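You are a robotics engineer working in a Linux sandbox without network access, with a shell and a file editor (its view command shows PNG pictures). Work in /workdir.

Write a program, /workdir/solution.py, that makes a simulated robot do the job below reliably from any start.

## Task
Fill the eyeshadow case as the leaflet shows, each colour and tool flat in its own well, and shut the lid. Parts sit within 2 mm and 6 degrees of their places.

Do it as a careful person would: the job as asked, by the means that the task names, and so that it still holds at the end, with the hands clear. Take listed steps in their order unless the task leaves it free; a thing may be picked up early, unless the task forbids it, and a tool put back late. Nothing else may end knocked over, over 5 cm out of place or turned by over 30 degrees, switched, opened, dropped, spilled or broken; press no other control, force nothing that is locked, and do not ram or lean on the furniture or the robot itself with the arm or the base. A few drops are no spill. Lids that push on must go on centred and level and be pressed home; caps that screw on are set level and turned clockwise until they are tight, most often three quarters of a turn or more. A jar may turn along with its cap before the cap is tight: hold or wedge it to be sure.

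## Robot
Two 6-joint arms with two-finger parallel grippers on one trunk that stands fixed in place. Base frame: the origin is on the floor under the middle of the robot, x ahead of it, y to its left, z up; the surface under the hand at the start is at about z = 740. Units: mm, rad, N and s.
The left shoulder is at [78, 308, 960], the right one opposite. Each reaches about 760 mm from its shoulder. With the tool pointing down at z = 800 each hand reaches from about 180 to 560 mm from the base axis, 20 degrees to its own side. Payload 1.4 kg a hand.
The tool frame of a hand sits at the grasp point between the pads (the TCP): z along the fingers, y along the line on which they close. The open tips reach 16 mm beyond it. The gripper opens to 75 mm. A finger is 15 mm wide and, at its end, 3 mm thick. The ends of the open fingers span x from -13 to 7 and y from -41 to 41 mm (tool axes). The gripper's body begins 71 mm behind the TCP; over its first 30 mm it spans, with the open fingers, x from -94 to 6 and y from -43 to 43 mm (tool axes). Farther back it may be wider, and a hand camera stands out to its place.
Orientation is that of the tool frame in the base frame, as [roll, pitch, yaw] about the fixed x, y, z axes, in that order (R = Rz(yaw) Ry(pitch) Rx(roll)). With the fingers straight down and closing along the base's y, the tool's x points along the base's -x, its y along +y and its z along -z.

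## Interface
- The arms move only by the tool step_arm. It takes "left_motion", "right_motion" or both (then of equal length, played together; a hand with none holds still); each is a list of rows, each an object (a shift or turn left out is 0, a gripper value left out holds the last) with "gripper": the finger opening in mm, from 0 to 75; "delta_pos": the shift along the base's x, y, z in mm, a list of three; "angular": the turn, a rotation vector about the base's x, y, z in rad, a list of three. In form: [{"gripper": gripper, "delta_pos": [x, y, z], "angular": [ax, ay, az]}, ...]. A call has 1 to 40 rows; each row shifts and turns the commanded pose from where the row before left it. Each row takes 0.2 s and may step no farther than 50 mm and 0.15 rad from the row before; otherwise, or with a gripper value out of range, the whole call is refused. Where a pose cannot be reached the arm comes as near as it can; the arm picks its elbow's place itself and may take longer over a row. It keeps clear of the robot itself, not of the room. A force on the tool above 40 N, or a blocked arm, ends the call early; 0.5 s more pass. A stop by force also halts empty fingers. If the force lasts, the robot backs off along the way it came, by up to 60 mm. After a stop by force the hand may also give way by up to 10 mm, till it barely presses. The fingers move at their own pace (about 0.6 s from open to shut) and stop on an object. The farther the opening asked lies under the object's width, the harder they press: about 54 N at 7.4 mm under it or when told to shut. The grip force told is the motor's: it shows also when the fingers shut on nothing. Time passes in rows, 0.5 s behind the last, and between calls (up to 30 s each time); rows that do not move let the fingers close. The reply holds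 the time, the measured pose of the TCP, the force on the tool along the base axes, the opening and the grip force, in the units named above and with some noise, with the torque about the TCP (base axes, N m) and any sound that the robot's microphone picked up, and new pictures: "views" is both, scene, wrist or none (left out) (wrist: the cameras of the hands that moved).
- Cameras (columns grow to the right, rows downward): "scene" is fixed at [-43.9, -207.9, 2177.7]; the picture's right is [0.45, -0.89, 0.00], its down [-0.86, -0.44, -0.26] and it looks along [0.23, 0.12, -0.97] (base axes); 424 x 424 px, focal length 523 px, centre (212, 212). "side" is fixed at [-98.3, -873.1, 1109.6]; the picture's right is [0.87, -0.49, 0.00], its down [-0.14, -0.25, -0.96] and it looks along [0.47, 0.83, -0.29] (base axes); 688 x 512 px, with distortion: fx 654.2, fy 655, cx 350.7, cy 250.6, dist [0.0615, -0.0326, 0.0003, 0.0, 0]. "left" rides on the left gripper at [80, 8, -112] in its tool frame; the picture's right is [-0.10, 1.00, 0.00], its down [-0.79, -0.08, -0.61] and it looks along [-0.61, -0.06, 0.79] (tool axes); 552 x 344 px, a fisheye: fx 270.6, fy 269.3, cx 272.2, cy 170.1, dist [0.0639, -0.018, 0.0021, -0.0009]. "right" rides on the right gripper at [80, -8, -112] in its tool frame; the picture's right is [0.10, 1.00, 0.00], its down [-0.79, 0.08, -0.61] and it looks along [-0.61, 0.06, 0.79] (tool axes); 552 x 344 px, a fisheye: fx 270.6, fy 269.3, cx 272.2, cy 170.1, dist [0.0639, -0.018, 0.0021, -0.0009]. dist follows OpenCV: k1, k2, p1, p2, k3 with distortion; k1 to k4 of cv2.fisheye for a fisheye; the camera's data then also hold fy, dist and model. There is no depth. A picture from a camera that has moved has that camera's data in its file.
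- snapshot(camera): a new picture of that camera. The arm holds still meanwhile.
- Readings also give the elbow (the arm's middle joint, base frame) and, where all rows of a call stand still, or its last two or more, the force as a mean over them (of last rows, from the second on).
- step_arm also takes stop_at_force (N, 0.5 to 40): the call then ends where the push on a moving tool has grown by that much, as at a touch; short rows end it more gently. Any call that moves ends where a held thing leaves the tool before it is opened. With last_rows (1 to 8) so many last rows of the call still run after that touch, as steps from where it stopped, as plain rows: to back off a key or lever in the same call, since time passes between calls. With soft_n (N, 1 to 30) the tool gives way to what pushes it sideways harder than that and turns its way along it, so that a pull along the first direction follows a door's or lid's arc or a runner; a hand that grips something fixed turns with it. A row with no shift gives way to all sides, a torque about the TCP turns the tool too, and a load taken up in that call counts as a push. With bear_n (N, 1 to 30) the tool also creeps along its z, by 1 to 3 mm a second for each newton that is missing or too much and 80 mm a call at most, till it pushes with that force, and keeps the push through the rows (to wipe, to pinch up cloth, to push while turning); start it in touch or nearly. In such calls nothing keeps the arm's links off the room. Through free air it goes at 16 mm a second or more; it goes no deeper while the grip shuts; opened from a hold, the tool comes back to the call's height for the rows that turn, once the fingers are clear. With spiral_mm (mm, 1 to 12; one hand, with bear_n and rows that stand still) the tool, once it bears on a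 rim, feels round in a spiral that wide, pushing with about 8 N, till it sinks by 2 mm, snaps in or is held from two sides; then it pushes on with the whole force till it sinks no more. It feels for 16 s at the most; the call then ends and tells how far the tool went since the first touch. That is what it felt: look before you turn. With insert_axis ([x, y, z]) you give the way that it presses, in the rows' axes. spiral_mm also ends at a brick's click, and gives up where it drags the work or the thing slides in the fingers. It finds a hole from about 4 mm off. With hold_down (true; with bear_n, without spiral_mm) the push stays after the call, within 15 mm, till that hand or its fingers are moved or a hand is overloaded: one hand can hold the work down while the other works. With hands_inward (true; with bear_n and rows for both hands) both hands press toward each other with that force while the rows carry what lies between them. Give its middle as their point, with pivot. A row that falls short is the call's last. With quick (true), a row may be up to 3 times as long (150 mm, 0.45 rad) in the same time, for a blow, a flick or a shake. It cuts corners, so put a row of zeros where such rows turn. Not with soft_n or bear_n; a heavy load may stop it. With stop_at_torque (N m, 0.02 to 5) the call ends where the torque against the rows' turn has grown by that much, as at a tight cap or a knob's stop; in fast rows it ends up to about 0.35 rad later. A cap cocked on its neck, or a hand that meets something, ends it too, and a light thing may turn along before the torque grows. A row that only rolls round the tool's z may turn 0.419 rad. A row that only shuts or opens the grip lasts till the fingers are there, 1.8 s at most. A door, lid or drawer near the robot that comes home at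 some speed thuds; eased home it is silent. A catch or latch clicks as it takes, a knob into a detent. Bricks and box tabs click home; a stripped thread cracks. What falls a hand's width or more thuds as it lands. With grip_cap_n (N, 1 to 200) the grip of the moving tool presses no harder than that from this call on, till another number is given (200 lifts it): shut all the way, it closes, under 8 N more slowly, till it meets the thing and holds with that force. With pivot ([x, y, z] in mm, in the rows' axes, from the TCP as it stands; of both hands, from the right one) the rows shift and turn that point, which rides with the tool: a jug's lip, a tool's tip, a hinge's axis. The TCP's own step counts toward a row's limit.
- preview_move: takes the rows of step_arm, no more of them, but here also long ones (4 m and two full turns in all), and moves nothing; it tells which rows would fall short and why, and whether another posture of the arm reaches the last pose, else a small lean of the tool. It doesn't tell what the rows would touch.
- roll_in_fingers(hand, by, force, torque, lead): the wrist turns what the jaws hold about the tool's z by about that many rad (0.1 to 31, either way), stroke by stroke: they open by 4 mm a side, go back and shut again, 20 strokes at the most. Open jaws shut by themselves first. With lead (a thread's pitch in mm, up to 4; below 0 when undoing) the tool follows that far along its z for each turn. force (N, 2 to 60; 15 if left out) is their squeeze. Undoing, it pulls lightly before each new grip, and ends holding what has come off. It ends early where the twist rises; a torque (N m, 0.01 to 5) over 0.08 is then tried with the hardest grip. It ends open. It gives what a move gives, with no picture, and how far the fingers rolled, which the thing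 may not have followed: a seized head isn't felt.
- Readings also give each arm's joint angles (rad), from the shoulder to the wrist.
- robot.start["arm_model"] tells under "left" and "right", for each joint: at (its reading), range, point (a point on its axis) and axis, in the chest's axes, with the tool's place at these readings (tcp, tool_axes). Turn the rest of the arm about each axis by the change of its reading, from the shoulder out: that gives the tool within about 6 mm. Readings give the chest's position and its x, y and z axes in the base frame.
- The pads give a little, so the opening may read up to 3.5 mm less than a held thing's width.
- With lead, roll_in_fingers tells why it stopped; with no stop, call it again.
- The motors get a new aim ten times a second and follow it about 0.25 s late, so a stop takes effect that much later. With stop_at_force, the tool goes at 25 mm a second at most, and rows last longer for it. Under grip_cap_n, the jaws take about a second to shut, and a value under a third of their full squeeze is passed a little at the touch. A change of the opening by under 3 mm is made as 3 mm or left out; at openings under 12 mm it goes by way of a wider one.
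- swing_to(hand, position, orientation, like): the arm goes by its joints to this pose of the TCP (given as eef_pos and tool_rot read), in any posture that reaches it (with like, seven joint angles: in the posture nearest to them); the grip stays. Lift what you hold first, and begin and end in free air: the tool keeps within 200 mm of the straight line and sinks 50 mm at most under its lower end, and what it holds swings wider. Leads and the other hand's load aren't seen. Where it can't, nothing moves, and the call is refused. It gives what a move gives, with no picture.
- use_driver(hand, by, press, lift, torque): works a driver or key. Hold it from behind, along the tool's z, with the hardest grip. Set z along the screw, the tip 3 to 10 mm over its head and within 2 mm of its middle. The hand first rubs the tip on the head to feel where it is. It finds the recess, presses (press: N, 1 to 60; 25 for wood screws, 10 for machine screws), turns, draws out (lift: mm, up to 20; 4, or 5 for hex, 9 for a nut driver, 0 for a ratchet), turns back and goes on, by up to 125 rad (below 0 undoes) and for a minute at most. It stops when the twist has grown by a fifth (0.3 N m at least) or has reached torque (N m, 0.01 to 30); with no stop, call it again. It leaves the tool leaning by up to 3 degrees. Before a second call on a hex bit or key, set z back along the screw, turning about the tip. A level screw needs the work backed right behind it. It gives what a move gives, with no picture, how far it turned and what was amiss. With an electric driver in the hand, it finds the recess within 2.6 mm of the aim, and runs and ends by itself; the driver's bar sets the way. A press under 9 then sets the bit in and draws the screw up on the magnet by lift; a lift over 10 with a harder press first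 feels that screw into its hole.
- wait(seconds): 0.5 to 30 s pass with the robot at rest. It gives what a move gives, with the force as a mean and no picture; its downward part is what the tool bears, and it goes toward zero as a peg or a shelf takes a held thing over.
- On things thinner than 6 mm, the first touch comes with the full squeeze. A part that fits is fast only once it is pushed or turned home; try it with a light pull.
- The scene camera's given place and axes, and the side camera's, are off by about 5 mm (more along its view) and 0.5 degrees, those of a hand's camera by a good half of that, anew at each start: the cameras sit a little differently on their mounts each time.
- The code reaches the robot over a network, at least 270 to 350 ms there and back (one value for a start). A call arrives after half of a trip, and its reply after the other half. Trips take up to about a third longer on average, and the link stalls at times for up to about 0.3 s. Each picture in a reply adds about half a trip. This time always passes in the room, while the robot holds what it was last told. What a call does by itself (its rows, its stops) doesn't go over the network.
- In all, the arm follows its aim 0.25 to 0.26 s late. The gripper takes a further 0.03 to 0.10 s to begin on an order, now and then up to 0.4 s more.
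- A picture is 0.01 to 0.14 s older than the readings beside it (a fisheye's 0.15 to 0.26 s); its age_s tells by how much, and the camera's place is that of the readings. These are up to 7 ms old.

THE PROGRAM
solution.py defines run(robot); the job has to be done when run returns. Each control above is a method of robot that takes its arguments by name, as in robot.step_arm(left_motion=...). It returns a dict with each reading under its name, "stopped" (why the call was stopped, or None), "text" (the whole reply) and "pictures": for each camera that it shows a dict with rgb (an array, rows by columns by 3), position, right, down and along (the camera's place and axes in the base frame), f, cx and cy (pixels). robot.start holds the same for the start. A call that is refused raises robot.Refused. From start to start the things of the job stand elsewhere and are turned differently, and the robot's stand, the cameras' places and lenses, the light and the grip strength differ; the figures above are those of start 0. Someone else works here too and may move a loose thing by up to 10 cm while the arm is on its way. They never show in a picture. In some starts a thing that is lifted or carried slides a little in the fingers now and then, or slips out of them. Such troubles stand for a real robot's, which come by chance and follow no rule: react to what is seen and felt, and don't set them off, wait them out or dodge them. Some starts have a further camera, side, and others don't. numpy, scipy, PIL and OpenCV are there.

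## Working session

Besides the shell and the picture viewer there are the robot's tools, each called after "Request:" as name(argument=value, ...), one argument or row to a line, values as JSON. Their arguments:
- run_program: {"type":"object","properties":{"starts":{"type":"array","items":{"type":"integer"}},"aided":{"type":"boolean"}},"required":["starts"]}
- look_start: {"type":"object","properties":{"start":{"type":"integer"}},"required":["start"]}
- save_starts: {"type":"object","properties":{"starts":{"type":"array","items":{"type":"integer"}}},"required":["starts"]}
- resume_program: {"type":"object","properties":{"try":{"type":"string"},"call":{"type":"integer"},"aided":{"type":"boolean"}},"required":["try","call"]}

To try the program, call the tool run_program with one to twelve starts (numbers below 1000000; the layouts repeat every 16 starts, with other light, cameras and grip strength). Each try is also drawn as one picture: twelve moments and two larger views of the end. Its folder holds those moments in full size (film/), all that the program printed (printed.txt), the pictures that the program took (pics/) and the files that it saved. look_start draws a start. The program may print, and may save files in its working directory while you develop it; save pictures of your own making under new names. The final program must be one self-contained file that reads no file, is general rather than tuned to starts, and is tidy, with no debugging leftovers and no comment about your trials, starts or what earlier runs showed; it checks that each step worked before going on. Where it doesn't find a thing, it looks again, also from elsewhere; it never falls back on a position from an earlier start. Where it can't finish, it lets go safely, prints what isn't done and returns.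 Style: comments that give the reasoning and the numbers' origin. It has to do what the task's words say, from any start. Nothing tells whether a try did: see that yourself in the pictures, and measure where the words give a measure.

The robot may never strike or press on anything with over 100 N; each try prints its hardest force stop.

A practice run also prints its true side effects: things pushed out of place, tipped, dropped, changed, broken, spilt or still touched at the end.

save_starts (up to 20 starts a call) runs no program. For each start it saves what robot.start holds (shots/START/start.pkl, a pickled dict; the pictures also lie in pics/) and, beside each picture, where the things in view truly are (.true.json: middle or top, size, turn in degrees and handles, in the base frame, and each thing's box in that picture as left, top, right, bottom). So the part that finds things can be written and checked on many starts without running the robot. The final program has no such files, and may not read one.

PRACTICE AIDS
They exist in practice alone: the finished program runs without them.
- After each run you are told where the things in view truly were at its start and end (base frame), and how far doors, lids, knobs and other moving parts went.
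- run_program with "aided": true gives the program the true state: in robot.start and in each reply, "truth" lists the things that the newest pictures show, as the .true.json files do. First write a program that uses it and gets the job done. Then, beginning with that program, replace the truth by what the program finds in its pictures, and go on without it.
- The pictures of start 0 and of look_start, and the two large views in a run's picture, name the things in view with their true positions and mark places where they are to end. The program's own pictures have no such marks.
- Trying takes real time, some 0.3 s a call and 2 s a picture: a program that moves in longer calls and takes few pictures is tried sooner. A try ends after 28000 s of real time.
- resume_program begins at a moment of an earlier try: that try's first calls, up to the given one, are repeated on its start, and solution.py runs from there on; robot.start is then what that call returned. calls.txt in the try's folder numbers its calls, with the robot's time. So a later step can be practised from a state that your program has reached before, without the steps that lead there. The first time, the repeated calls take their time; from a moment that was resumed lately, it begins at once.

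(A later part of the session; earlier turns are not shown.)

```bash
cd /workdir/dev; cat p1_core.py p2_model.py p3_arm.py
```

```text
"""Fill the eyeshadow case as its leaflet shows and shut the lid."""
import copy

import cv2
import numpy as np
from scipy import ndimage as ndi
from scipy.spatial.transform import Rotation

cv2.setNumThreads(1)
UP = np.array([0.0, 0.0, 1.0])
HANDS = ("left", "right")
rad = np.radians


# ---------------------------------------------------------------- small geometry

def unit(v):
    v = np.asarray(v, float)
    return v / np.maximum(np.linalg.norm(v, axis=-1, keepdims=True), 1e-12)


def turn(w):
    """Rotation matrix of a rotation vector."""
    return cv2.Rodrigues(np.asarray(w, float))[0]


def turn_of(R):
    """Rotation vector of a rotation matrix."""
    return Rotation.from_matrix(R).as_rotvec()


def wrap(a, period=2 * np.pi):
    return (a + period / 2) % period - period / 2


def heading(a):
    return np.array([np.cos(a), np.sin(a), 0.0])


def tool_axes(yaw, pitch=0.0):
    """Fingers down, camera toward -heading(yaw); pitch swings the tips ahead along the heading."""
    return turn([0, 0, yaw]) @ turn([0, -pitch, 0]) @ np.diag([-1.0, 1.0, -1.0])


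def solve(residual, x, spread, noise, soft, rounds=2):
    """Least squares with a zero-mean prior of the given spread; misfits beyond `soft` count less (Cauchy)."""
    x, prior = np.array(x, float), 1 / np.square(spread)
    for _ in range(rounds):
        r = residual(x)
        J = np.stack([(residual(x + 1e-3 * e) - r) / 1e-3 for e in np.eye(len(x))], 1)
        step = np.zeros(len(x))
        for scale in (4 * soft, 2 * soft, soft, soft, soft):
            w = 1 / (1 + ((r + J @ step) / scale) ** 2) / np.square(noise)
            step = -np.linalg.solve(J.T @ (J * w[:, None]) + np.diag(prior), J.T @ (w * r) + prior * x)
        x += step
    return x


# ---------------------------------------------------------------- pictures

class View:
    """A picture with its lens model and the place (p) and axes (R) of its camera."""

    def __init__(self, picture):
        self.rgb = np.asarray(picture["rgb"], np.float32)
        self.grey = self.rgb.mean(2)
        self.p = np.array(picture["position"], float)
        u, _, vt = np.linalg.svd(np.array([picture[k] for k in ("right", "down", "along")], float).T)
        self.R = u @ vt
        self.f = np.array([picture["f"], picture.get("fy", picture["f"])], float)
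        self.c = np.array([picture["cx"], picture["cy"]], float)
        self.fisheye = picture.get("model") == "fisheye"
        self.k = np.array(picture.get("dist", np.zeros(5)), float)
        self.hidden = np.zeros(self.grey.shape, np.uint8)

    def stretch(self, s):
        """Radial distortion factor for a squared angle (fisheye) or a squared tangent."""
        k = self.k
        if self.fisheye:
            return 1 + s * (k[0] + s * (k[1] + s * (k[2] + s * k[3])))
        return 1 + np.minimum(s, 1) * (k[0] + np.minimum(s, 1) * k[1])

    def pixel(self, X, p=None, R=None):
        d = (np.asarray(X, float) - (self.p if p is None else p)) @ (self.R if R is None else R)
        r = np.hypot(d[..., 0], d[..., 1]) + 1e-9
        t = np.arctan2(r, d[..., 2])
        t = np.minimum(t, 1.7) if self.fisheye else np.tan(np.minimum(t, 1.4))
        return d[..., :2] * (t * self.stretch(t * t) / r)[..., None] * self.f + self.c

    def ray(self, uv):
        a = (np.asarray(uv, float) - self.c) / self.f
        bent = t = np.linalg.norm(a, axis=-1) + 1e-9
        for _ in range(8):
            t = bent / self.stretch(t * t)
        t = t if self.fisheye else np.arctan(t)
        return np.concatenate([a * (np.sin(t) / bent)[..., None], np.cos(t)[..., None]], -1) @ self.R.T

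    def on_level(self, uv, z):
        d = self.ray(uv)
        return self.p + d * ((z - self.p[2]) / np.minimum(d[..., 2], -1e-3))[..., None]

    def sample(self, image, uv):
        uv = np.asarray(uv, np.float32)
        flat = uv.reshape(-1, 2)
        rows = -(-len(flat) // 1024)
        grid = np.resize(flat, (max(rows, 1) * 1024, 2)).reshape(-1, 1024, 2)
        out = cv2.remap(image, grid, None, cv2.INTER_CUBIC, borderMode=cv2.BORDER_REPLICATE)
        return out.reshape(-1, *image.shape[2:])[:len(flat)].reshape(uv.shape[:-1] + image.shape[2:])

    def shows(self, uv, margin=4):
        h, w = self.grey.shape
        u, v = np.round(uv[..., 0]).astype(int), np.round(uv[..., 1]).astype(int)
        inside = (u >= margin) & (u < w - margin) & (v >= margin) & (v < h - margin)
        return inside & (self.hidden[np.clip(v, 0, h - 1), np.clip(u, 0, w - 1)] == 0)


# ---------------------------------------------------------------- kinematics

class Chain:
    """One arm: a swivel, three parallel pitch joints, a sideways wrist joint and a roll."""
    USED = [0, 1, 3, 4, 5, 6]  # the third of the seven reported joints does not exist on this arm

    def __init__(self, model, chest, axes):
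        self.at = np.array(model["at"], float)[self.USED]
        self.range = np.array(model["range"], float)[self.USED]
        self.point = np.array(model["point"], float)[self.USED] @ axes + chest
        self.axis = unit(np.array(model["axis"], float)[self.USED] @ axes)
        self.tcp = np.array(model["tcp"], float) @ axes + chest
        u, _, vt = np.linalg.svd((np.array(model["tool_axes"], float) @ axes).T)
        self.R = u @ vt
        self.base = self.point[0]
        # The last two axes meet in a point that rides with the tool.
        s = np.linalg.lstsq(np.c_[self.axis[4], -self.axis[5]], self.point[5] - self.point[4], rcond=None)[0]
        wrist = self.point[4] + s[0] * self.axis[4]
        self.wrist = (wrist - self.tcp) @ self.R
        self.hand = np.linalg.norm(wrist - self.point[3])
        self.upper, self.fore = np.linalg.norm(np.diff(self.point[1:4], axis=0), axis=1)
        self.shoulder = np.array([np.linalg.norm((self.point[1] - self.base)[:2]), self.point[1, 2]])
        side = np.cross(UP, unit((wrist - self.base) * [1, 1, 0]))
        self.sense = np.sign([self.axis[0] @ UP, *(self.axis[1:4] @ side),
                              self.axis[4] @ np.cross(side, self.R[:, 2]), self.axis[5] @ self.R[:, 2]])
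        self.zero = self.angles(self.tcp, self.R)[0]

    def forward(self, q):
        R, t = np.eye(3), np.zeros(3)
        for point, axis, angle in zip(self.point, self.axis, q - self.at):
            Q = turn(axis * angle)
            R, t = R @ Q, t + R @ (point - Q @ point)
        return R @ self.tcp + t, R @ self.R

    def angles(self, p, R):
        """Link angles for a pose, and by how many mm the stretched arm would outreach it."""
        wrist = p + R @ self.wrist - self.base * [1, 1, 0]
        swivel = np.arctan2(wrist[1], wrist[0])
        x, _, z = (turn([0, 0, -swivel]) @ R).T
        hand = np.arctan2(-z[0], -z[2])
        along = np.array([-np.sin(hand), 0, -np.cos(hand)])
        across = np.array([along[2], 0, -along[0]])
        sideways = np.arctan2(-z[1], z @ along)
        roll = np.arctan2(x @ np.cross(z, across), x @ across)
        r, h = np.array([np.hypot(*wrist[:2]), wrist[2]]) - self.hand * along[::2] - self.shoulder
        d = np.hypot(r, h)
        a, b = self.upper, self.fore
        elbow = np.arccos(np.clip((d * d - a * a - b * b) / (2 * a * b), -1, 1))
        upper = np.arctan2(r, h) - np.arctan2(b * np.sin(elbow), a + b * np.cos(elbow))
        return np.array([swivel, upper, elbow, hand - upper - elbow, sideways, roll]), a + b - d

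    def inverse(self, p, R):
        angles, spare = self.angles(p, R)
        return self.at + (angles - self.zero) * self.sense, spare


# ---------------------------------------------------------------- edges

def trace(start, end, outward, count):
    """Points along a straight edge, as rows of place, direction and the way to its bright side."""
    start, end = np.array(start, float), np.array(end, float)
    share = (np.arange(count)[:, None] + 0.5) / count
    return np.stack(np.broadcast_arrays(start + share * (end - start), unit(end - start), outward), 1)


def placed(edge, p, R):
    edge = edge @ R.T
    edge[:, 0] += p
    return edge


def across(view, edge):
    """Pixels of edge points and the picture's directions across the edge, toward its bright side."""
    uv = view.pixel(edge[:, 0])
    n = unit(view.pixel(edge[:, 0] + 0.1 * edge[:, 1]) - uv)[:, ::-1] * [1, -1]
    return uv, n * np.sign(((view.pixel(edge[:, 0] + 0.1 * edge[:, 2]) - uv) * n).sum(1, keepdims=True))


def profiles(view, image, uv, n, reach):
    """The image along each direction in quarter pixels, averaged over three pixels' width."""
    s = np.arange(-reach - 1, reach + 1.01, 0.25)
    t = n[:, ::-1] * [1, -1]
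    at = uv[:, None] + n[:, None] * s[:, None]
    return s, sum(view.sample(image, at + k * t[:, None]) for k in (-1, 0, 1)) / 3


def peaks(s, score):
    """Where each row of scores is highest, between samples, and that height (0 if it is at an end)."""
    k = score[:, 4:-4].argmax(1) + 4
    a, b, c = (score[np.arange(len(k)), k + i] for i in (-1, 0, 1))
    return s[k] + 0.125 * (a - c) / np.minimum(a - 2 * b + c, -1e-6), b * (k > 4) * (k < len(s) - 5)


def find_steps(view, edge, reach):
    """The dark-to-bright steps within `reach` pixels of an edge: model points, pixels found, normals."""
    uv, n = across(view, edge)
    seen = view.shows(uv - n * min(reach, 4)) & view.shows(uv + n * min(reach, 4))
    edge, uv, n = edge[seen], uv[seen], n[seen]
    s, grey = profiles(view, view.grey, uv, n, reach)
    offset, slope = peaks(s, 4 * ndi.gaussian_filter1d(grey, 2.0, axis=1, order=1))
    good = slope > 0.06 * grey.mean(1)
    return edge[good, 0], (uv + n * offset[:, None])[good], n[good]


def match(view, outlines, xs, ys, yaws, gap):
    """The shift and turn of some (image, edge) pairs that best puts dark inside the edges and light outside."""
    shifts = np.array([(x, y, 0) for x in xs for y in ys], np.float32)
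    best = (-np.inf,)
    for yaw in yaws:
        score = 0
        for image, edge in outlines:
            uv = [view.pixel((edge[:, 0] + d * edge[:, 2]) @ turn([0, 0, yaw]).T + shifts[:, None]) for d in (-gap, gap)]
            inner, outer = (view.sample(image, at) for at in uv)
            contrast = np.clip((outer - inner) / (np.abs(outer) + 5), -0.4, 0.4) / 0.4
            score = score + (contrast * view.shows(uv[0]) * view.shows(uv[1])).mean(1) / len(outlines)
        best = max(best, (score.max(), yaw, int(score.argmax())))
    return shifts[best[2]].astype(float), best[1], best[0]


def around(middle, span, step):
    return middle + step * np.arange(-(span // step), span // step + 1)


# ---------------------------------------------------------------- the things, as measured in the hand cameras

# Places count from the middle of the case's top as it stands at first: x toward the hinge, y to the left.
CASE = np.array([80.4, 134.75])  # half sizes
BOARD = np.array([[-109.5, -342.3], [218.5, 342.3]])  # corners
WELL_Z, REST_Z, BOARD_Z, TABLE_Z = -3.8, -2.3, -7.6, -19.6
RESTS = np.array([[75.0, -259.0], [189.0, -215.0]])  # corners of the patch with the tools' two rows of wooden rests
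HEIGHT = 9.0  # of pans and tools alike
LEAFLET, LEAN = (424.0, 304.0), rad(60)


def outside(xy, low, high):
    """Distance of points from a rectangle, below zero inside it."""
    d = np.maximum(low - xy[..., :2], xy[..., :2] - high)
    return np.minimum(d.max(-1), 0) + np.linalg.norm(np.maximum(d, 0), axis=-1)


class Case:
    """Where the case stands. It is light and lies loose on the board, so a push may shift it."""

    def __init__(self):
        self.p, self.R = np.zeros(3), np.eye(3)

    def local(self, X):
        return (X - self.p) @ self.R

    def pose(self, p, R):
        """A pose that is given relative to the case."""
        return self.p + self.R @ p, self.R @ R

    def distance(self, X):
        return outside(self.local(X), -CASE, CASE)

    def seat(self, name):
        return self.pose(WELL[name], SEATED)

    def sinks(self, X):
        """Whether all these points lie over one well, give or take 1.5 mm."""
        X = self.local(np.atleast_2d(X)) * [1, 1, 0] + UP * (WELL_Z + HEIGHT / 2)
        return any(SHAPE[name].distance(X, WELL[name], SEATED).max() < 2.4 for name in WELL)


case = Case()


def ground(X, grow=0.0):
    """Height of case, board or table under points, with their edges moved out by `grow`."""
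    return np.where(case.distance(X) < grow, 0.0, np.where(outside(X, *BOARD) < grow, BOARD_Z, TABLE_Z))


def rim_outline(half):
    """A circle or a rectangle with these half sizes, but for its corners."""
    if half[0] == half[1]:
        out = np.array([heading(a) for a in np.arange(48) * np.pi / 24])
        return np.stack([out * half[0], np.cross(UP, out), out], 1)
    sides = []
    for axis in (0, 1):
        for sign in (-1, 1):
            out, run = sign * np.eye(3)[axis], np.eye(3)[1 - axis] * (half[1 - axis] - 2)
            sides.append(trace(out * half[axis] - run, out * half[axis] + run, out, 10 + 8 * axis))
    return np.concatenate(sides)


class Shape:
    """A pan: its size, the outline of the powder, which ends `rim` short of that, and the outline of its well."""

    tool = False
    # The fingertips stay `bare` over the bottom, so that it can enter the well while it is held; on their way
    # down they are `slack` wider than it.
    bare, slack = 3.5, 15.0

    def __init__(self, size, rim, well):
        self.round = size[0] == size[1]
        self.half = np.array(size) / 2
        self.moments = (self.half - rim) / (2 if self.round else np.sqrt(3))
        self.edge, self.well = rim_outline(self.half - rim), rim_outline(np.array(well) / 2)[::2]
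        square = np.array([[x, y, 0] for x in (-1, 0, 1) for y in (-1, 0, 1) if x or y])
        self.corners = (self.edge[::2, 2] if self.round else square) * [*self.half, 0]

    def distance(self, X, p, R):
        """Distance of points from a pan whose face has this pose."""
        local = (X - p) @ R
        side = np.hypot(local[..., 0], local[..., 1]) - self.half[0] if self.round else outside(local, -self.half, self.half)
        return np.maximum(side, np.abs(local[..., 2] + HEIGHT / 2) - HEIGHT / 2)

    def hull(self, p, R):
        """Points round the top and the bottom of a pan whose face has this pose."""
        return p + np.concatenate([self.corners, self.corners - HEIGHT * UP]) @ R.T


class Stick(Shape):
    """A tool: a round handle and a tip, posed like a long pan that just encloses it, with x toward the tip.

    `handle` gives the radius along the handle, and `tint` the weights of red, green and blue that set it off
    from the board, the case, the wood and its own tip.
    """
    tool = True
    bare, slack = 2.0, 11.0  # the pads must reach well under the axis

    def __init__(self, handle, tint):
        super().__init__((72.5, HEIGHT), 0, (74.3, 11.2))
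        self.stations, self.radii = np.array(handle, float).T
        self.tint = np.array(tint, np.float32)

    def outline(self, eye):
        """The handle's sides and ends as seen from a place, all in the tool's own frame."""
< truncated lines 346-394 >
...enate(sides)


def well_outline(camera, name):
    """An empty well's rim, where the shaded wall under it faces the camera."""
    edge = placed(SHAPE[name].well, WELL[name] * [1, 1, 0], SEATED)
    return edge[(unit(camera - edge[:, 0]) * edge[:, 2]).sum(1) < -0.3]


def frame_outline(corners, count):
    """The edges of a flat four-cornered thing."""
    corners = np.array(corners, float)
    return np.concatenate([trace(a, b, unit((a + b) / 2 - corners.mean(0)), count)
                           for a, b in zip(corners, np.roll(corners, -1, 0))])


def find_station(picture):
    """From the scene camera: the case's place and yaw in the base frame, the leaflet's in the case's, a score."""
    view = View(picture)
    view.p[2] -= 740 - TABLE_Z
    tint = 100 * (view.rgb[..., 0] - view.rgb[..., 2]) / (view.grey + 10)
    # Board and leaflet are grey and white on a table of warm wood.
    warmth = cv2.GaussianBlur(np.maximum(tint - np.percentile(tint, 10), 0) + 5, (0, 0), 0.8)
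    (x0, y0), (x1, y1) = BOARD
    board = frame_outline([[x, y, BOARD_Z] for x, y in ((x0, y0), (x1, y0), (x1, y1), (x0, y1))], 9)
    outlines = [(view.grey, case_outline(np.zeros(3))[::6]), (warmth, board)]
    p, yaw, _ = match(view, outlines, around(450, 230, 12), around(0, 360, 12), around(0, 0.5, 0.07), 12)
    p, yaw, score = match(view, outlines, around(p[0], 16, 2), around(p[1], 16, 2), around(yaw, 0.07, 0.01), 4)
    back = turn([0, 0, -yaw])
    view.p, view.R = back @ (view.p - p), back @ view.R
    top = LEAFLET[1] * np.array([np.cos(LEAN), 0, np.sin(LEAN)])
    sheet = np.array([[0, -1, 0], [0, 1, 0], [0, 1, 0], [0, -1, 0]]) * LEAFLET[0] / 2 + [0 * top, 0 * top, top, top]
    outlines = [(warmth, frame_outline(sheet + UP * TABLE_Z, 12))]
    at, turned, _ = match(view, outlines, around(270, 60, 8), around(0, 120, 8), around(0, 0.4, 0.04), 10)
    at, turned, _ = match(view, outlines, around(at[0], 12, 2), around(at[1], 12, 2), around(turned, 0.05, 0.01), 4)
    return p + UP * (740 - TABLE_Z), yaw, (at, turned), score


def finger_corners(width, side):
    """Corners of one finger in the tool frame: the tip's three, its back's knee and heel, the pad's heel."""
    corners = [[6.15, 0, 14.4], [6.15, 2.8, 14.4], [-4.3, 0, 14.4], [6.35, 7.47, -12.8], [6.5, 20.7, -45],
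               [-53.9, 2.5, -40]]
    return (np.array(corners) + [0, width / 2, 0]) * [1, side, 1]


def finger_outline(width):
    lines = []
    for side in (-1, 1):
        inner, outer, rear, knee, heel, pad = finger_corners(width, side)
        lines += [trace(inner, outer, UP, 7)[2:5], trace(outer, knee, [0, side, 0], 12)[1:],
                  trace(knee, heel, [0, side, 0], 16), trace(rear - [0, 0.8 * side, 0], pad, [0, -side, 0], 26)[5:]]
    return np.concatenate(lines)


# ---------------------------------------------------------------- an arm and its camera

class Arm:
    """An arm's readings and what has been learnt of where it truly is.

    The unknowns, with their likely size: the case's place and yaw as this arm sees it, the zero errors of five
    joints (the swivel's is part of the case's place), the sag of three, and the camera's shift and turn on its
    mount. Angles are in 0.01 rad, so that all are of one order.
    """
    SPREAD = np.array([15, 15, 4, 5] + [2, 2, 4, 4, 4] + [1, 1, 1] + [2.5] * 3 + [0.4] * 3)
    PLAY = np.array([2.5, 0, 0, 0, 1.5, 1.5]) * 1e-3
    FRICTION = np.array([7, 16, 15, 13, 9, 9]) * 1e-3
    # The readings give the camera's place only roughly rounded; this is their mean (place, turn in degrees).
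    MOUNT = {"left": ([80.1, 7.9, -112.8], [-28.43, -31.38, 91.77]),
             "right": ([80.0, -7.9, -112.9], [-30.56, -27.72, 81.10])}

    def __init__(self, name, start):
        self.name, self.side = name, 1 if name == "left" else -1
        self.chain = Chain(start["arm_model"][name], np.array(start["chest position"]), np.array(start["chest axes"]))
        self.origin, self.yaw = np.zeros(3), 0.0
        self.errors = np.zeros(len(self.SPREAD))
        self.learnt = self.errors.copy()
        self.board = np.full(3, 128.0)
        self.lag = np.array([-self.FRICTION, self.FRICTION])
        self.motors = None
        self.read(start)
        self.command, self.opening = self.chain.forward(self.q), min(self.width, 75.0)
        self.adrift = True  # the robot's own idea of the command may differ by some millimetres
        self.refused = []  # postures that the robot would not take

    def read(self, reply):
        R = Rotation.from_euler("xyz", reply[self.name + "_tool_rot"]).as_matrix()
        motors = self.chain.inverse(np.array(reply[self.name + "_eef_pos"], float), R)[0]
        # A link stays behind until its motor has crossed the play.
        self.q = motors if self.motors is None else np.clip(self.q, motors - self.PLAY, motors + self.PLAY)
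        self.motors = motors
        self.width, self.squeeze = float(reply[self.name + "_grip_width"]), float(reply[self.name + "_grip_force"])

    def bend(self, q, errors):
        """True less read joint angles: the zero errors, and sag that grows with each link's lever."""
        links = np.cumsum(((q - self.chain.at) * self.chain.sense + self.chain.zero)[1:4])
        levers = np.cumsum((np.sin(links) * [0.5, 0.5, 0.5])[::-1])[::-1]
        return 0.01 * np.r_[0, errors[4:7] + errors[9:12] * levers, errors[7:9]]

    def pose(self, q=None, errors=None):
        """The tool's true place and axes."""
        q, errors = self.q if q is None else q, self.errors if errors is None else errors
        p, R = self.chain.forward(q + self.bend(q, errors))
        back = turn([0, 0, -self.yaw - 0.01 * errors[3]])
        return back @ (p - self.origin - errors[:3]), back @ R

    def joints(self, p, R):
        """The readings at which the tool has this pose, and the reach to spare there."""
        forth = turn([0, 0, self.yaw + 0.01 * self.errors[3]])
        q, spare = self.chain.inverse(forth @ p + self.origin + self.errors[:3], forth @ R)
        return q - self.bend(q - self.bend(q, self.errors), self.errors), spare

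    def mount(self, errors=None):
        errors = self.errors if errors is None else errors
        place, turned = self.MOUNT[self.name]
        return place + errors[12:15], turn(0.01 * errors[15:18]) @ turn(rad(turned))

    def camera(self, q, errors=None):
        (p, R), (place, axes) = self.pose(q, errors), self.mount(errors)
        return p + R @ place, R @ axes

    def view(self, picture):
        """A picture just taken, with its camera's true place and the gripper masked."""
        view = View(picture)
        view.q, view.width = self.q.copy(), self.width
        self.place(view)
        board = board_colour(view)
        view.board = self.board = self.board if board is None else board
        return view

    def place(self, view, margin=3):
        view.p, view.R = self.camera(view.q)
        view.hidden[:] = 0
        shapes = [np.array([[7, y, z] for y in (-48, 0, 48) for z in (-100, -57)])]
        for side in (-1, 1):
            inner, outer, rear, knee, heel, pad = finger_corners(view.width, side)
            down = np.array([0, side * 7, -18])
            shapes += [[inner, outer, rear, knee, (rear + pad) / 2],
                       [knee, (rear + pad) / 2, pad, pad + [-20, 0, -22], heel, heel + down, heel + [0, 0, -50]]]
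        for shape in shapes:
            uv = view.pixel(np.array(shape), *self.mount())
            cv2.fillConvexPoly(view.hidden, cv2.convexHull(np.round(uv).astype(np.int32)), 1)
        view.hidden = cv2.dilate(view.hidden, np.ones((2 * margin + 1,) * 2, np.uint8))

    def calibrate(self, case_views, finger_views, reaches):
        """Fit the unknowns to the case's outline and to the fingers' own; gives the misfit on the case in px."""
        for reach in reaches:
            fingers, cases = [], []
            for view in finger_views:
                view.p, view.R = self.mount()
                view.hidden[:] = 0
                fingers.append((view, *find_steps(view, finger_outline(view.width), min(reach, 3))))
            for view in case_views:
                self.place(view)
                cases.append((view, *find_steps(view, case_outline(view.p), reach)))

            def misfit(errors):
                # The joints' play blurs the case's evidence, the fingers' is sharp: it is weighted fourfold.
                mount = self.mount(errors)
                return np.concatenate(
                    [((v.pixel(X, *self.camera(v.q, errors)) - uv) * n).sum(1) for v, X, uv, n in cases]
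                    + [4 * ((v.pixel(X, *mount) - uv) * n).sum(1) for v, X, uv, n in fingers])

            self.errors = solve(misfit, self.errors, self.SPREAD, 4.0, max(1.5, reach / 4), rounds=1)
        return np.median(np.abs(misfit(self.errors)[:sum(len(c[1]) for c in cases)])) if cases else 0.0

    def trim(self, view, empty):
        """Fit the case's place, and the arm's last errors, to the edges of the case and of these wells in one picture.

        Gives the view relative to the case, or None if the case is not about there.
        """
        spread = np.array([3, 3, 1.5, 0.8, 0.15, 0.15, 0.2, 0.2, 0.2])

        def state(x):
            return case.p + np.r_[x[:2], 0], case.R @ turn(0.01 * x[2] * UP), self.learnt + np.r_[0, 0, x[3], 0, x[4:], np.zeros(9)]

        def eye(x):
            at, axes, errors = state(x)
            p, R = self.camera(view.q, errors)
            return (p - at) @ axes, axes.T @ R

        near, x = copy.copy(view), np.zeros(len(spread))
        for reach in (12, 6, 3, 2.5):
            near.p, near.R = eye(x)
            edge = np.concatenate([case_outline(near.p)] + [well_outline(near.p, name) for name in empty if reach < 4])
            X, uv, n = find_steps(near, edge, reach)
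            x = solve(lambda x: ((near.pixel(X, *eye(x)) - uv) * n).sum(1), x, spread, 1.0, max(0.5, reach / 6), rounds=1)
        near.p, near.R = eye(x)
        support = (np.abs(((near.pixel(X) - uv) * n).sum(1)) < 1).sum() / max(near.shows(near.pixel(edge[:, 0]), 6).sum(), 30)
        LOG('trim', x, support) #DEV
        if support < 0.35:
            return None
        case.p, case.R, self.errors = state(x)
        view.p, view.R = self.camera(view.q)
        return near

    def base(self):
        return turn([0, 0, -self.yaw - 0.01 * self.errors[3]]) @ (self.chain.base - self.origin - self.errors[:3])

    def bearing(self, p):
        return np.arctan2(*(p - self.base())[1::-1])

    def effort(self, p, R):
        """How awkward a pose is: infinite out of reach, growing near the ends of the reach and of the joints."""
        q, spare = self.joints(p, R)
        room = np.minimum(q - self.chain.range[:, 0], self.chain.range[:, 1] - q).min()
        if spare < 2 or room < 0.06 or any(np.abs(q - bad).max() < 0.1 for bad in self.refused):
            return np.inf
        return (max(0, 1 - spare / 30) ** 2 * 3 + max(0, 1 - room / 0.4) ** 2 * 3 + 0.15 * q[5] ** 2
                + (np.arccos(np.clip(-R[2, 2], -1, 1)) / 0.6) ** 2)

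    def nearest(self, p, R):
        """Joints for a pose, drawn in toward the base as far as the reach demands."""
        for _ in range(4):
            q, spare = self.joints(p, R)
            if spare >= 1.5:
                break
            p = p - (2 - spare) * 1.1 * heading(self.bearing(p))
        return np.clip(q, self.chain.range[:, 0] + 0.03, self.chain.range[:, 1] - 0.03)

    def lead(self, change, share=1.0):
        """How far beyond a goal the aim must lie for friction to let each joint get there."""
        return share * np.where(change > 0, self.lag[1] + self.PLAY, self.lag[0] - self.PLAY) * np.tanh(np.abs(change) / 0.002)

    def rows(self, aims, opening):
        """Pairs of a row of step_arm and the pose that it commands, along these aims and within a row's limits.

        The robot drops steps of a small fraction of a millimetre, so these are saved up for a later row.
        """
        low = self.chain.range[:, 0] + [0.02, 0.02, 0.06, 0.02, 0.02, 0.02]
        last, (at, axes), pairs = self.aim, self.command, []
        for goal in np.clip(aims, low, self.chain.range[:, 1] - 0.02):
            p, R = self.chain.forward(goal)
            count = max(np.linalg.norm(p - at) / 47, np.linalg.norm(turn_of(R @ axes.T)) / 0.14)
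            for last in np.linspace(last, goal, 2 if count <= 1 else int(1.5 * count) + 2)[1:]:
                p, R = self.chain.forward(last)
                shift, turned = (p - at).round(1), turn_of(R @ axes.T).round(3)
                shift, turned = shift * (np.abs(shift).max() > 0.25), turned * (np.abs(turned).max() > 0.0015)
                at, axes = at + shift, turn(turned) @ axes
                pairs.append(({"delta_pos": shift.tolist(), "angular": turned.tolist(), "gripper": opening}, (at, axes)))
        return pairs

    @property
    def aim(self):
        return self.chain.inverse(*self.command)[0]

    def paced(self, corners, speed):
        """Aims along a polygon in joint space, starting and ending gently; `speed` is the top one in mm a row."""
        fine = np.concatenate([np.linspace(a, b, 8, endpoint=False) for a, b in zip([self.aim, *corners], corners)] + [corners[-1:]])
        poses = [self.chain.forward(q) for q in fine]
        steps = [max(np.linalg.norm(b[0] - a[0]) / speed, np.linalg.norm(turn_of(b[1] @ a[1].T)) / min(0.13, speed / 150), 1e-6)
                 for a, b in zip(poses, poses[1:])]
        way = np.r_[0, np.cumsum(steps)]
        count = int(np.ceil(way[-1] + min(3, 2 * np.sqrt(way[-1]))))
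        pace = np.minimum(np.minimum(np.arange(count), np.arange(count)[::-1]) + 0.5, 3)
        marks = np.cumsum(pace) / pace.sum() * way[-1]
        return np.array([np.interp(marks, way, joint) for joint in fine.T]).T

    def find_fingers(self, view):
        """Slide the mount till the fingers' outline lies on that in the picture, then fit it."""
        edge, best = finger_outline(view.width), (-np.inf, None)
        for dx in np.arange(-9, 9.1, 1.5):
            for dy in np.arange(-8, 8.1):
                self.errors[12:14] = dx, dy
                view.p, view.R = self.mount()
                uv, n = across(view, edge)
                contrast = view.sample(view.grey, uv + 2 * n) - view.sample(view.grey, uv - 2 * n)
                best = max(best, (np.minimum(contrast, 40).sum(), (dx, dy)))
        self.errors[12:14] = best[1]
        self.calibrate([], [view], (3, 3))

    def find_case(self, view, span):
        """Shift and turn the case till its outline has dark inside and light outside."""
        self.place(view, 6)
        outline = [(cv2.GaussianBlur(view.grey, (0, 0), 2), case_outline(view.p)[::2])]
        shift, yaw, _ = match(view, outline, around(0, span, 4), around(0, span, 4), around(0, span / 400, 0.02), 5)
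        self.errors[:3] += turn([0, 0, self.yaw + 0.01 * self.errors[3]]) @ shift
        self.errors[3] += 100 * yaw
```

```bash
cd /workdir/dev; sed -n 100,160p p2_model.py; cat p4_pans.py
```

```text
    bare, slack = 2.0, 11.0  # the pads must reach well under the axis

    def __init__(self, handle, tint):
        super().__init__((72.5, HEIGHT), 0, (74.3, 11.2))
        self.stations, self.radii = np.array(handle, float).T
        self.tint = np.array(tint, np.float32)

    def outline(self, eye):
        """The handle's sides and ends as seen from a place, all in the tool's own frame."""
        x, axis = np.eye(3)[0], -UP * HEIGHT / 2
        toward = unit((eye - axis) * [0, 1, 1])
        aside = np.cross(x, toward)
        rows = [[axis + s * x + way * aside * np.interp(s, self.stations, self.radii), x, way * aside]
                for way in (-1, 1) for s in np.linspace(self.stations[0] + 2, self.stations[-1] - 2, 16)]
        # The butt shows the far half of its rim to an eye behind it; the tip hides the far half of the other end.
        for k, way, half in ((0, -1, np.sign(eye[0] - self.stations[0])), (-1, 1, 1)):
            for a in np.linspace(-0.55, 0.55, 5):
                out = half * toward * np.cos(a) + aside * np.sin(a)
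                rows.append([axis + self.stations[k] * x + self.radii[k] * out, np.cross(x, out), way * x])
        return np.array(rows)

    def tinge(self, view):
        """A picture in which the handle has about 1 and grey things 0, whatever the shade."""
        return cv2.GaussianBlur((view.rgb / view.board) @ self.tint / (view.grey / view.board.mean() + 0.5), (0, 0), 0.8)


ROUND, DEEP = Shape((27, 27), 0.6, (28.86, 28.86)), Shape((49, 28), 0.65, (51.0, 29.7))
TOOLS = {"applicator": Stick([(-36.4, 4.65), (13, 4.75), (19.7, 3.3)], (2.7, -4.5, 1.8)),
         "brush": Stick([(-36.3, 4.2), (10, 4.3), (25, 3.6)], (-1.4, 5.2, -3.8)),
         "pencil": Stick([(-36.3, 4.1), (19.5, 4.1)], (-2.6, 0, 2.6))}

# The leaflet's view from above, row by row from the hinge and from left to right: each row's shape, x and pitch,
# and each powder's red, green and blue as multiples of the board's grey.
ROWS = [(DEEP, 55.2, 63.45, {"pearl": (1.45, 1.38, 1.27), "champagne": (1.3, 1.07, 0.78), "rose": (1.37, 0.97, 0.98),
                             "bronze": (1.0, 0.62, 0.41)}),
        (ROUND, 11.95, 42.3, {"white": (1.5, 1.49, 1.48), "yellow": (1.42, 1.19, 0.24), "orange": (1.5, 0.76, 0.28),
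                              "red": (1.2, 0.27, 0.3), "pink": (1.52, 0.87, 1.14), "purple": (0.68, 0.38, 0.97)}),
        (ROUND, -31.3, 42.3, {"green": (0.47, 0.91, 0.39), "teal": (0.19, 0.93, 0.95), "blue": (0.32, 0.55, 1.15),
                              "grey": (0.84, 0.85, 0.91), "brown": (0.68, 0.44, 0.28), "black": (0.22, 0.21, 0.22)})]
SHAPE = {name: shape for shape, _, _, row in ROWS for name in row} | TOOLS
COLOUR = {name: np.array(colour) for *_, row in ROWS for name, colour in row.items()}
# The leaflet's second step puts in the tools, in the front row with their tips to the right, and the deep pans.
WELL = {name: np.array([x, pitch * ((len(row) - 1) / 2 - k), WELL_Z + HEIGHT])
        for _, x, pitch, row in [(None, -66.0, 84.6, TOOLS), *ROWS] for k, name in enumerate(row)}
SEATED = turn([0, 0, -np.pi / 2])
# What else has a pan's outline: the bare metal of one that lies face down, and an empty well.
OTHERS = {"metal": np.array([1.0, 0.98, 0.95]), "well": np.array([0.36, 0.35, 0.36])}


def case_outline(camera):
    """The dark case against the board: a wall that faces the camera shows its foot, the others their top."""
    sides = []
    for axis in (0, 1):
        for sign in (-1, 1):
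            out, run = sign * np.eye(3)[axis], np.eye(3)[1 - axis] * (CASE[1 - axis] - 10)
            middle = out * CASE[axis] + UP * BOARD_Z * (camera @ out > CASE[axis])
            sides.append(trace(middle - run, middle + run, out, int(CASE[1 - axis] / 2.5)))
    return np.concatenate(sides)


def well_outline(camera, name):


# ---------------------------------------------------------------- finding pans

# Brightness, and two colour differences that count double: the metal round the powder has every brightness.
OPPONENT = np.array([[1, 1, 1], [3, -3, 0], [1.7, 1.7, -3.4]], np.float32).T / 3


def board_colour(view):
    """The grey board's colour in this picture, against which all others are taken; None if it is not in sight."""
    x, y = np.meshgrid(np.arange(-100, 215, 12.0), np.arange(-330, 335, 12.0))
    X = np.stack([x.ravel(), y.ravel(), np.full(x.size, BOARD_Z)], 1)
    X = X[(np.abs(case.local(X)[:, 1]) > CASE[1] + 12) | (case.local(X)[:, 0] < -CASE[0] - 8)]
    uv = view.pixel(X)
    seen = view.shows(uv, 8) & (unit(X - view.p)[:, 2] < -0.4)
    return np.median(view.sample(view.rgb, uv[seen]), axis=0) if seen.sum() > 20 else None


def patches(view):
    """Outlines of evenly coloured, convex patches that could be a pan's face."""
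    smooth = cv2.GaussianBlur(np.sqrt(view.rgb + 8), (0, 0), 1.0) @ OPPONENT
    slope = np.sqrt((cv2.Sobel(smooth, -1, 1, 0) ** 2 + cv2.Sobel(smooth, -1, 0, 1) ** 2).sum(2))
    found = []
    for level in np.percentile(slope, 35) * np.array([9, 5.5, 3.6, 2.6, 2.0]):
        even = cv2.morphologyEx(((slope < level) & (view.hidden == 0)).astype(np.uint8), cv2.MORPH_OPEN, np.ones((3, 3)))
        _, labels, stats, middles = cv2.connectedComponentsWithStats(even, connectivity=4)
        spots = view.on_level(middles, BOARD_Z)
        mm = np.linalg.norm(spots - view.p, axis=1) / view.f[0]
        area = stats[:, 4] * mm ** 2
        for k in np.nonzero((stats[:, 4] > 25) & (area > 60) & (area < 2000) & (mm < 2))[0]:
            x, y, w, h, count = stats[k]
            hull = cv2.convexHull(np.argwhere(labels[y:y + h, x:x + w] == k)[:, ::-1].astype(np.int32))[:, 0] + [x, y]
            if count > 0.85 * cv2.contourArea(hull) and all(np.linalg.norm(middles[k] - m) > 2.5 for m, _ in found):
                # The slope at an edge is some two pixels wide.
                ring = 2.2 * np.array([heading(a)[:2] for a in np.arange(12) * np.pi / 6])
                found.append((middles[k], cv2.convexHull((hull[:, None] + ring).reshape(-1, 2).astype(np.float32))[:, 0]))
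    return [hull for _, hull in found]


def poses_of(view, uv, shape):
    """The poses in which a face of this shape has the outline's middle and second moments."""
    rays = view.ray(uv)
    axis = unit(rays.mean(0))
    right = unit(np.cross(view.R[:, 1], axis))
    frame = np.c_[right, np.cross(axis, right), axis]
    flat = 1000 * rays @ frame[:, :2] / (rays @ axis)[:, None]
    m = cv2.moments(flat.astype(np.float32))
    middle = np.array([m["m10"], m["m01"]]) / m["m00"]
    sizes, axes = np.linalg.eigh(np.array([[m["mu20"], m["mu11"]], [m["mu11"], m["mu02"]]]) / m["m00"])
    root = axes * np.sqrt(np.maximum(sizes, 1e-3)) @ axes.T
    # Stretched to equal moments a rectangle is a square, whose sides show its turn.
    angle = rad(cv2.minAreaRect(((flat - middle) @ np.linalg.inv(root)).astype(np.float32))[2])
    for spin in (0.0,) if shape.round else (angle, angle + np.pi / 2):
        A = root @ turn([0, 0, spin])[:2, :2] / shape.moments
        _, s, vt = np.linalg.svd(A)
        for sign in (-1, 1):
            long, short = (frame @ np.vstack([A / s[0], sign * np.sqrt(1 - (s[1] / s[0]) ** 2) * vt[1]])).T
            yield view.p + frame @ np.r_[middle, 1000] / s[0], np.c_[long, -short, np.cross(short, long)]


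class Sight:
    """Where a face's outline runs in one picture: going outward, the first clear step away from its colour.

    Blur moves that step inward by some 0.2 mm, more or less so with colour and lens: `grow` is this likely error.
    """
    grow = -0.2

    def __init__(self, view, shape, p, R, reach):
        self.view, self.edge = view, shape.edge
        inner = view.pixel(p + np.concatenate([shape.edge[::2, 0] * 0.3, shape.edge[:, 0] * 0.62]) @ R.T)
        inner = view.sample(view.rgb, inner[view.shows(inner, 1)])
        uv, n = across(view, placed(self.edge, p, R))
        seen = view.shows(uv - n * reach, 2) & view.shows(uv + n * 2, 2)
        self.index, self.uv, self.n = np.zeros(0, int), uv[:0], n[:0]
        self.shown, self.colour, self.rim = seen.mean(), np.ones(3), 0.0
        if len(inner) < 12 or seen.sum() < 8:
            return
        self.colour = np.median(inner, axis=0)
        s, rgb = profiles(view, view.rgb, uv[seen], n[seen], reach)
        change = ndi.gaussian_filter1d((rgb - self.colour) @ OPPONENT, 2.0, axis=1)
        offset, good = self.steps(s, change)
        self.index, self.uv, self.n = np.nonzero(seen)[0][good], (uv[seen] + n[seen] * offset[:, None])[good], n[seen][good]
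        if good.any():
            self.rim = np.median(np.where(np.abs(s - offset[:, None]) < 1.2, change[..., 0], -np.inf).max(1)[good])

    def steps(self, s, change):
        slope = 4 * np.gradient(np.linalg.norm(change, axis=2), axis=1)
        least = np.maximum(0.4 * slope.max(1, keepdims=True), 2.5)
        top = (slope >= least) & (slope >= np.roll(slope, -1, 1)) & (slope >= np.roll(slope, 1, 1))
        first = top[:, 2:].argmax(1) + 2
        offset, height = peaks(s, np.where(np.arange(len(s)) <= first[:, None] + 1, slope, 0))
        return offset, height >= least[:, 0]

    def misfit(self, p, R, grow, shift=0.0):
        edge = self.edge[self.index]
        return ((self.view.pixel(p + (edge[:, 0] + grow * edge[:, 2]) @ R.T) + shift - self.uv) * self.n).sum(1)


class RimSight(Sight):
    """Against the dark case, the outer edge of the bright rim is the plainer one: the steepest fall in brightness."""
    grow = 0.6

    def steps(self, s, change):
        offset, fall = peaks(s, -4 * np.gradient(change[..., 0], axis=1))
        return offset, fall > 4


class ToolSight(Sight):
    """Where a handle's outline runs in one picture: the steepest fall of its tinge."""
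    grow = 0.0

    def __init__(self, view, shape, p, R, reach):
        self.view, self.edge = view, shape.outline((view.p - p) @ R)
        uv, n = across(view, placed(self.edge, p, R))
        seen = view.shows(uv - n * 2, 2) & view.shows(uv + n * 2, 2)
        s, tinge = profiles(view, shape.tinge(view), uv, n, reach)
        offset, fall = peaks(s, -4 * ndi.gaussian_filter1d(tinge, 2.5, axis=1, order=1))
        good = seen & (fall > 0.05)
        self.index, self.uv, self.n, self.shown = np.nonzero(good)[0], (uv + n * offset[:, None])[good], n[good], seen.mean()


class Fit:
    """The pose of a face that best explains some sights, held near (p, R) within `spread` (mm and 0.01 rad).

    Each outline may be too large or small by `give` mm, and each earlier picture shifted by `sway` pixels.
    """

    def __init__(self, shape, sights, p, R, spread, floor=None, give=0.3, sway=1.2):
        count = len(sights)

        def pose(x):
            return p + x[:3], R @ turn(0.01 * x[3:6])

        def misfit(x):
            at, axes = pose(x)
            shifts = np.r_[x[6 + count:], 0, 0].reshape(-1, 2)
            out = [s.misfit(at, axes, s.grow + grow, shift) for s, grow, shift in zip(sights, x[6:], shifts)]
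            if floor is not None:
                out.append(np.full(25, 0.2 * (shape.hull(at, axes)[:, 2].min() - floor)))
            return np.concatenate(out)

        spread = np.r_[spread, np.full(count, give), np.full(2 * count - 2, sway)]
        if shape.tool:
            spread[3] = 0.01  # a turn about its own axis does not show
        x = solve(misfit, np.zeros(len(spread)), spread, 0.7, 0.5, rounds=3)
        self.shape, self.sights, (self.p, self.R), self.grow = shape, sights, pose(x), sights[-1].grow + x[5 + count]
        r = misfit(x)
        found = sum(len(s.index) for s in sights)
        shown = sum(s.shown * len(s.edge) for s in sights)
        self.support = (np.abs(r[:found]) < (1.2 if shape.tool else 0.7)).sum() / max(shown, 1)
        self.cost = 0.5 * np.log1p((r / 0.5) ** 2).sum() + 0.8 * (shown - found) + ((x / spread) ** 2).sum()
        self.tilt = np.arccos(np.clip(self.R[2, 2], -1, 1))


FREE = np.array([30, 30, 30, 50, 50, 50])
FLAT = np.array([30, 30, 1.0, 1.0, 1.0, 50])


def levelled(R):
    return turn([0, 0, np.arctan2(R[1, 0], R[0, 0])])


def rest(shape, sights, p, R):
    """The likeliest way in which a pan near this pose rests: flat on a surface, or leaning with its foot on one."""
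    eye, fits = sights[-1].view.p, []
    for floor in (TABLE_Z, BOARD_Z, 0.0, WELL_Z, WELL_Z + HEIGHT) + (REST_Z,) * shape.tool:
        for axes, spread in ((levelled(R), FLAT), (R, FREE)):
            flat = spread is FLAT
            rise = -shape.hull(np.zeros(3), axes)[:, 2].min()
            scale = (floor + rise - eye[2]) / (p[2] - eye[2])
            at = eye + (p - eye) * scale
            hull = shape.hull(at, axes)
            foot = at if flat else hull[hull[:, 2].argmin()]
            surface = 0.0 if floor > BOARD_Z else floor
            borne = outside(at, *RESTS) < 0 if floor == REST_Z else ground(foot, -4) <= surface <= ground(foot, 4)
            if borne and floor in (0.0, WELL_Z) and (flat or floor == WELL_Z):
                borne = case.sinks(hull if flat else foot) == (floor == WELL_Z)
            if abs(scale - 1) > 0.17 or not borne or (flat and R[2, 2] < 0.9):
                continue
            fit = Fit(shape, sights, at, axes, spread, None if flat else floor)
            hull = shape.hull(fit.p, fit.R)
            # Nothing reaches into the board, and a pan can only lean where there is an edge to lean on.
            fit.cost += max(0, (np.minimum(ground(hull, -2), BOARD_Z) - hull[:, 2]).max() - 1.5) ** 2
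            # It seldom lies on top of others, or on the board among the rests.
            fit.cost += 6 * (floor > 0) + 4 * (shape.tool and floor == BOARD_Z and outside(at, *RESTS) < 0)
            if not flat:
                propped = floor > BOARD_Z or (ground(hull, 3).max() > floor and fit.tilt > 0.2)
                fit.cost += 3 if propped or fit.tilt > 1.35 else 9
            fit.floor, fit.flat = floor, flat
            fits.append(fit)
    return min(fits, key=lambda f: f.cost, default=None)


def name_of(shape, colour, tilt=0.0):
    """The name that fits a colour best, and how badly. Shade changes the brightness much, the hue little."""
    names = {**{n: c for n, c in COLOUR.items() if SHAPE[n] is shape}, **OTHERS}
    known, colour = np.array(list(names.values())), np.maximum(colour, 0.01)
    shade = np.log(colour.sum() / known.sum(1))
    hue = np.log((colour / np.exp(shade)[:, None] + 0.2) / (known + 0.2))
    misfit = np.hypot(np.linalg.norm(hue, axis=1) / 0.05, (shade + 0.2 * tilt) / (0.16 + 0.08 * tilt))
    return list(names)[misfit.argmin()], misfit.min()


def named(fit):
    sight = fit.sights[-1]
    if fit.shape.tool:
        fit.name = next(name for name in TOOLS if TOOLS[name] is fit.shape)
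        fit.doubt = 8 * (1 - fit.support) + np.linalg.norm(fit.p - sight.view.p) / 200
        return fit
    fit.name, fit.doubt = name_of(fit.shape, sight.colour / sight.view.board, fit.tilt)
    if fit.name in ("black", "well"):
        fit.name = "black" if sight.rim > 0.08 * sight.view.board.mean() and fit.grow < sight.grow + 0.9 else "well"
    fit.doubt += 8 * (1 - fit.support) + np.linalg.norm(fit.p - sight.view.p) / 200
    return fit


def follow(view, shape, p, R, reaches=(3.5, 2.5), spread=FREE, give=0.4, floor=None, dark=False):
    """The thing near a guessed pose, by whichever kind of outline is the cleaner; None if it is not there."""
    fits = []
    dark = dark or case.distance(view.on_level(view.pixel(p), 0.0)) < 10
    for kind in (ToolSight,) if shape.tool else (Sight, RimSight) if dark else (Sight,):
        at, axes = p, R
        for reach in reaches:
            fit = Fit(shape, [kind(view, shape, at, axes, reach)], p, R, spread, floor, give)
            at, axes = fit.p, fit.R
            if fit.support < 0.4:
                break
        fits += [fit] * int(fit.support > 0.7)
    return min(fits, key=lambda fit: fit.cost, default=None)


def find_pans(view, near=None, radius=0.0):
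    """All faces in a picture, or those round a place, each as the list of its possible poses, best first."""
    found = []
    for uv in patches(view):
        spot = view.on_level(uv.mean(0), BOARD_Z)
        away = np.linalg.norm(spot - view.p)
        if near is not None and np.linalg.norm((spot - near)[:2]) > radius + 20 or view.p[2] < 0.3 * away:
            continue
        fits = []
        colour = np.median(view.sample(view.rgb, (uv + uv.mean(0)) / 2), axis=0) / view.board
        for shape in (ROUND, DEEP):
            if min(name_of(shape, colour, tilt)[1] for tilt in (0, 1.2)) > 6:
                continue
            for p, R in poses_of(view, uv, shape):
                if abs(np.linalg.norm(p - view.p) / away - 1) < 0.3 and R[2, 2] > -0.3 and unit(view.p - p) @ R[:, 2] > 0.22:
                    fit = follow(view, shape, p, R, give=0.01)
                    if fit and fit.sights[0].shown > 0.6:
                        fits.append(rest(shape, fit.sights, fit.p, fit.R))
        fits = [named(f) for f in fits if f and f.support > 0.7 and unit(view.p - f.p) @ f.R[:, 2] > 0.22]
        fits = sorted((f for f in fits if f.name != "well" and f.doubt < 8), key=lambda f: f.cost / len(f.shape.edge))
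        if fits:
            found.append([f for f in fits if f.shape is fits[0].shape])
    found.sort(key=lambda fits: fits[0].cost)
    return [f for k, f in enumerate(found) if all(np.linalg.norm(f[0].p - g[0].p) > 9 for g in found[:k])]


def find_tools(view):
    """The tools in a picture: streaks of a handle's tinge and size, with something that stands out beyond one end."""
    found = []
    for shape in TOOLS.values():
        tinge = cv2.morphologyEx(shape.tinge(view), cv2.MORPH_CLOSE, np.ones((5, 5)))
        fits = []
        for level in (0.42, 0.58, 0.74):
            _, labels, stats, _ = cv2.connectedComponentsWithStats(((tinge > level) & (view.hidden == 0)).astype(np.uint8))
            for k in np.nonzero((stats[:, 4] > 150) & (stats[:, 4] < 6000))[0]:
                X = view.on_level(np.argwhere(labels == k)[:, ::-1], 0.0)
                along = np.linalg.svd(X - X.mean(0), full_matrices=False)[2][0]
                low, high = np.percentile(X @ along, [1, 99])
                scale = np.ptp(shape.stations) / (high - low + 1)
                if not 0.8 < scale < 1.25 or not 1.2 < (X @ np.cross(UP, along)).std() < 4.5:
                    continue
                middle = X.mean(0) + along * ((low + high) / 2 - X.mean(0) @ along)
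                middle = view.p + (middle - view.p) * min(scale, 1.15)
                ways = []
                for way in (along, -along):
                    p = middle - way * shape.stations[[0, -1]].mean()
                    beyond = p + np.arange(26, 35, 2.0)[:, None, None] * way + np.array([[0], [-7], [7]]) * np.cross(UP, way)
                    shade = np.log(np.maximum(view.sample(view.rgb, view.pixel(beyond)), 0) / view.board + 0.2)
                    ways.append((np.linalg.norm((shade[:, 1:] - shade[:, :1]) @ OPPONENT, axis=2).min(1).mean(), p, way))
                (butt, _, _), (tip, p, way) = sorted(ways, key=lambda w: w[0])
                fit = follow(view, shape, p + UP * HEIGHT / 2, np.c_[way, np.cross(UP, way), UP], (5, 3, 2.5), FREE * [1, 1, 1, 1, 0.1, 1], 0.2)
                fit = fit and fit.sights[0].shown > 0.93 and rest(shape, fit.sights, fit.p, fit.R)
                if fit and fit.support > 0.7 and tip > 0.1:
                    fits.append(named(fit))
                    fit.doubt += 4 * butt / tip
        found += [[min(fits, key=lambda f: f.doubt)]] if fits else []
    return found
```

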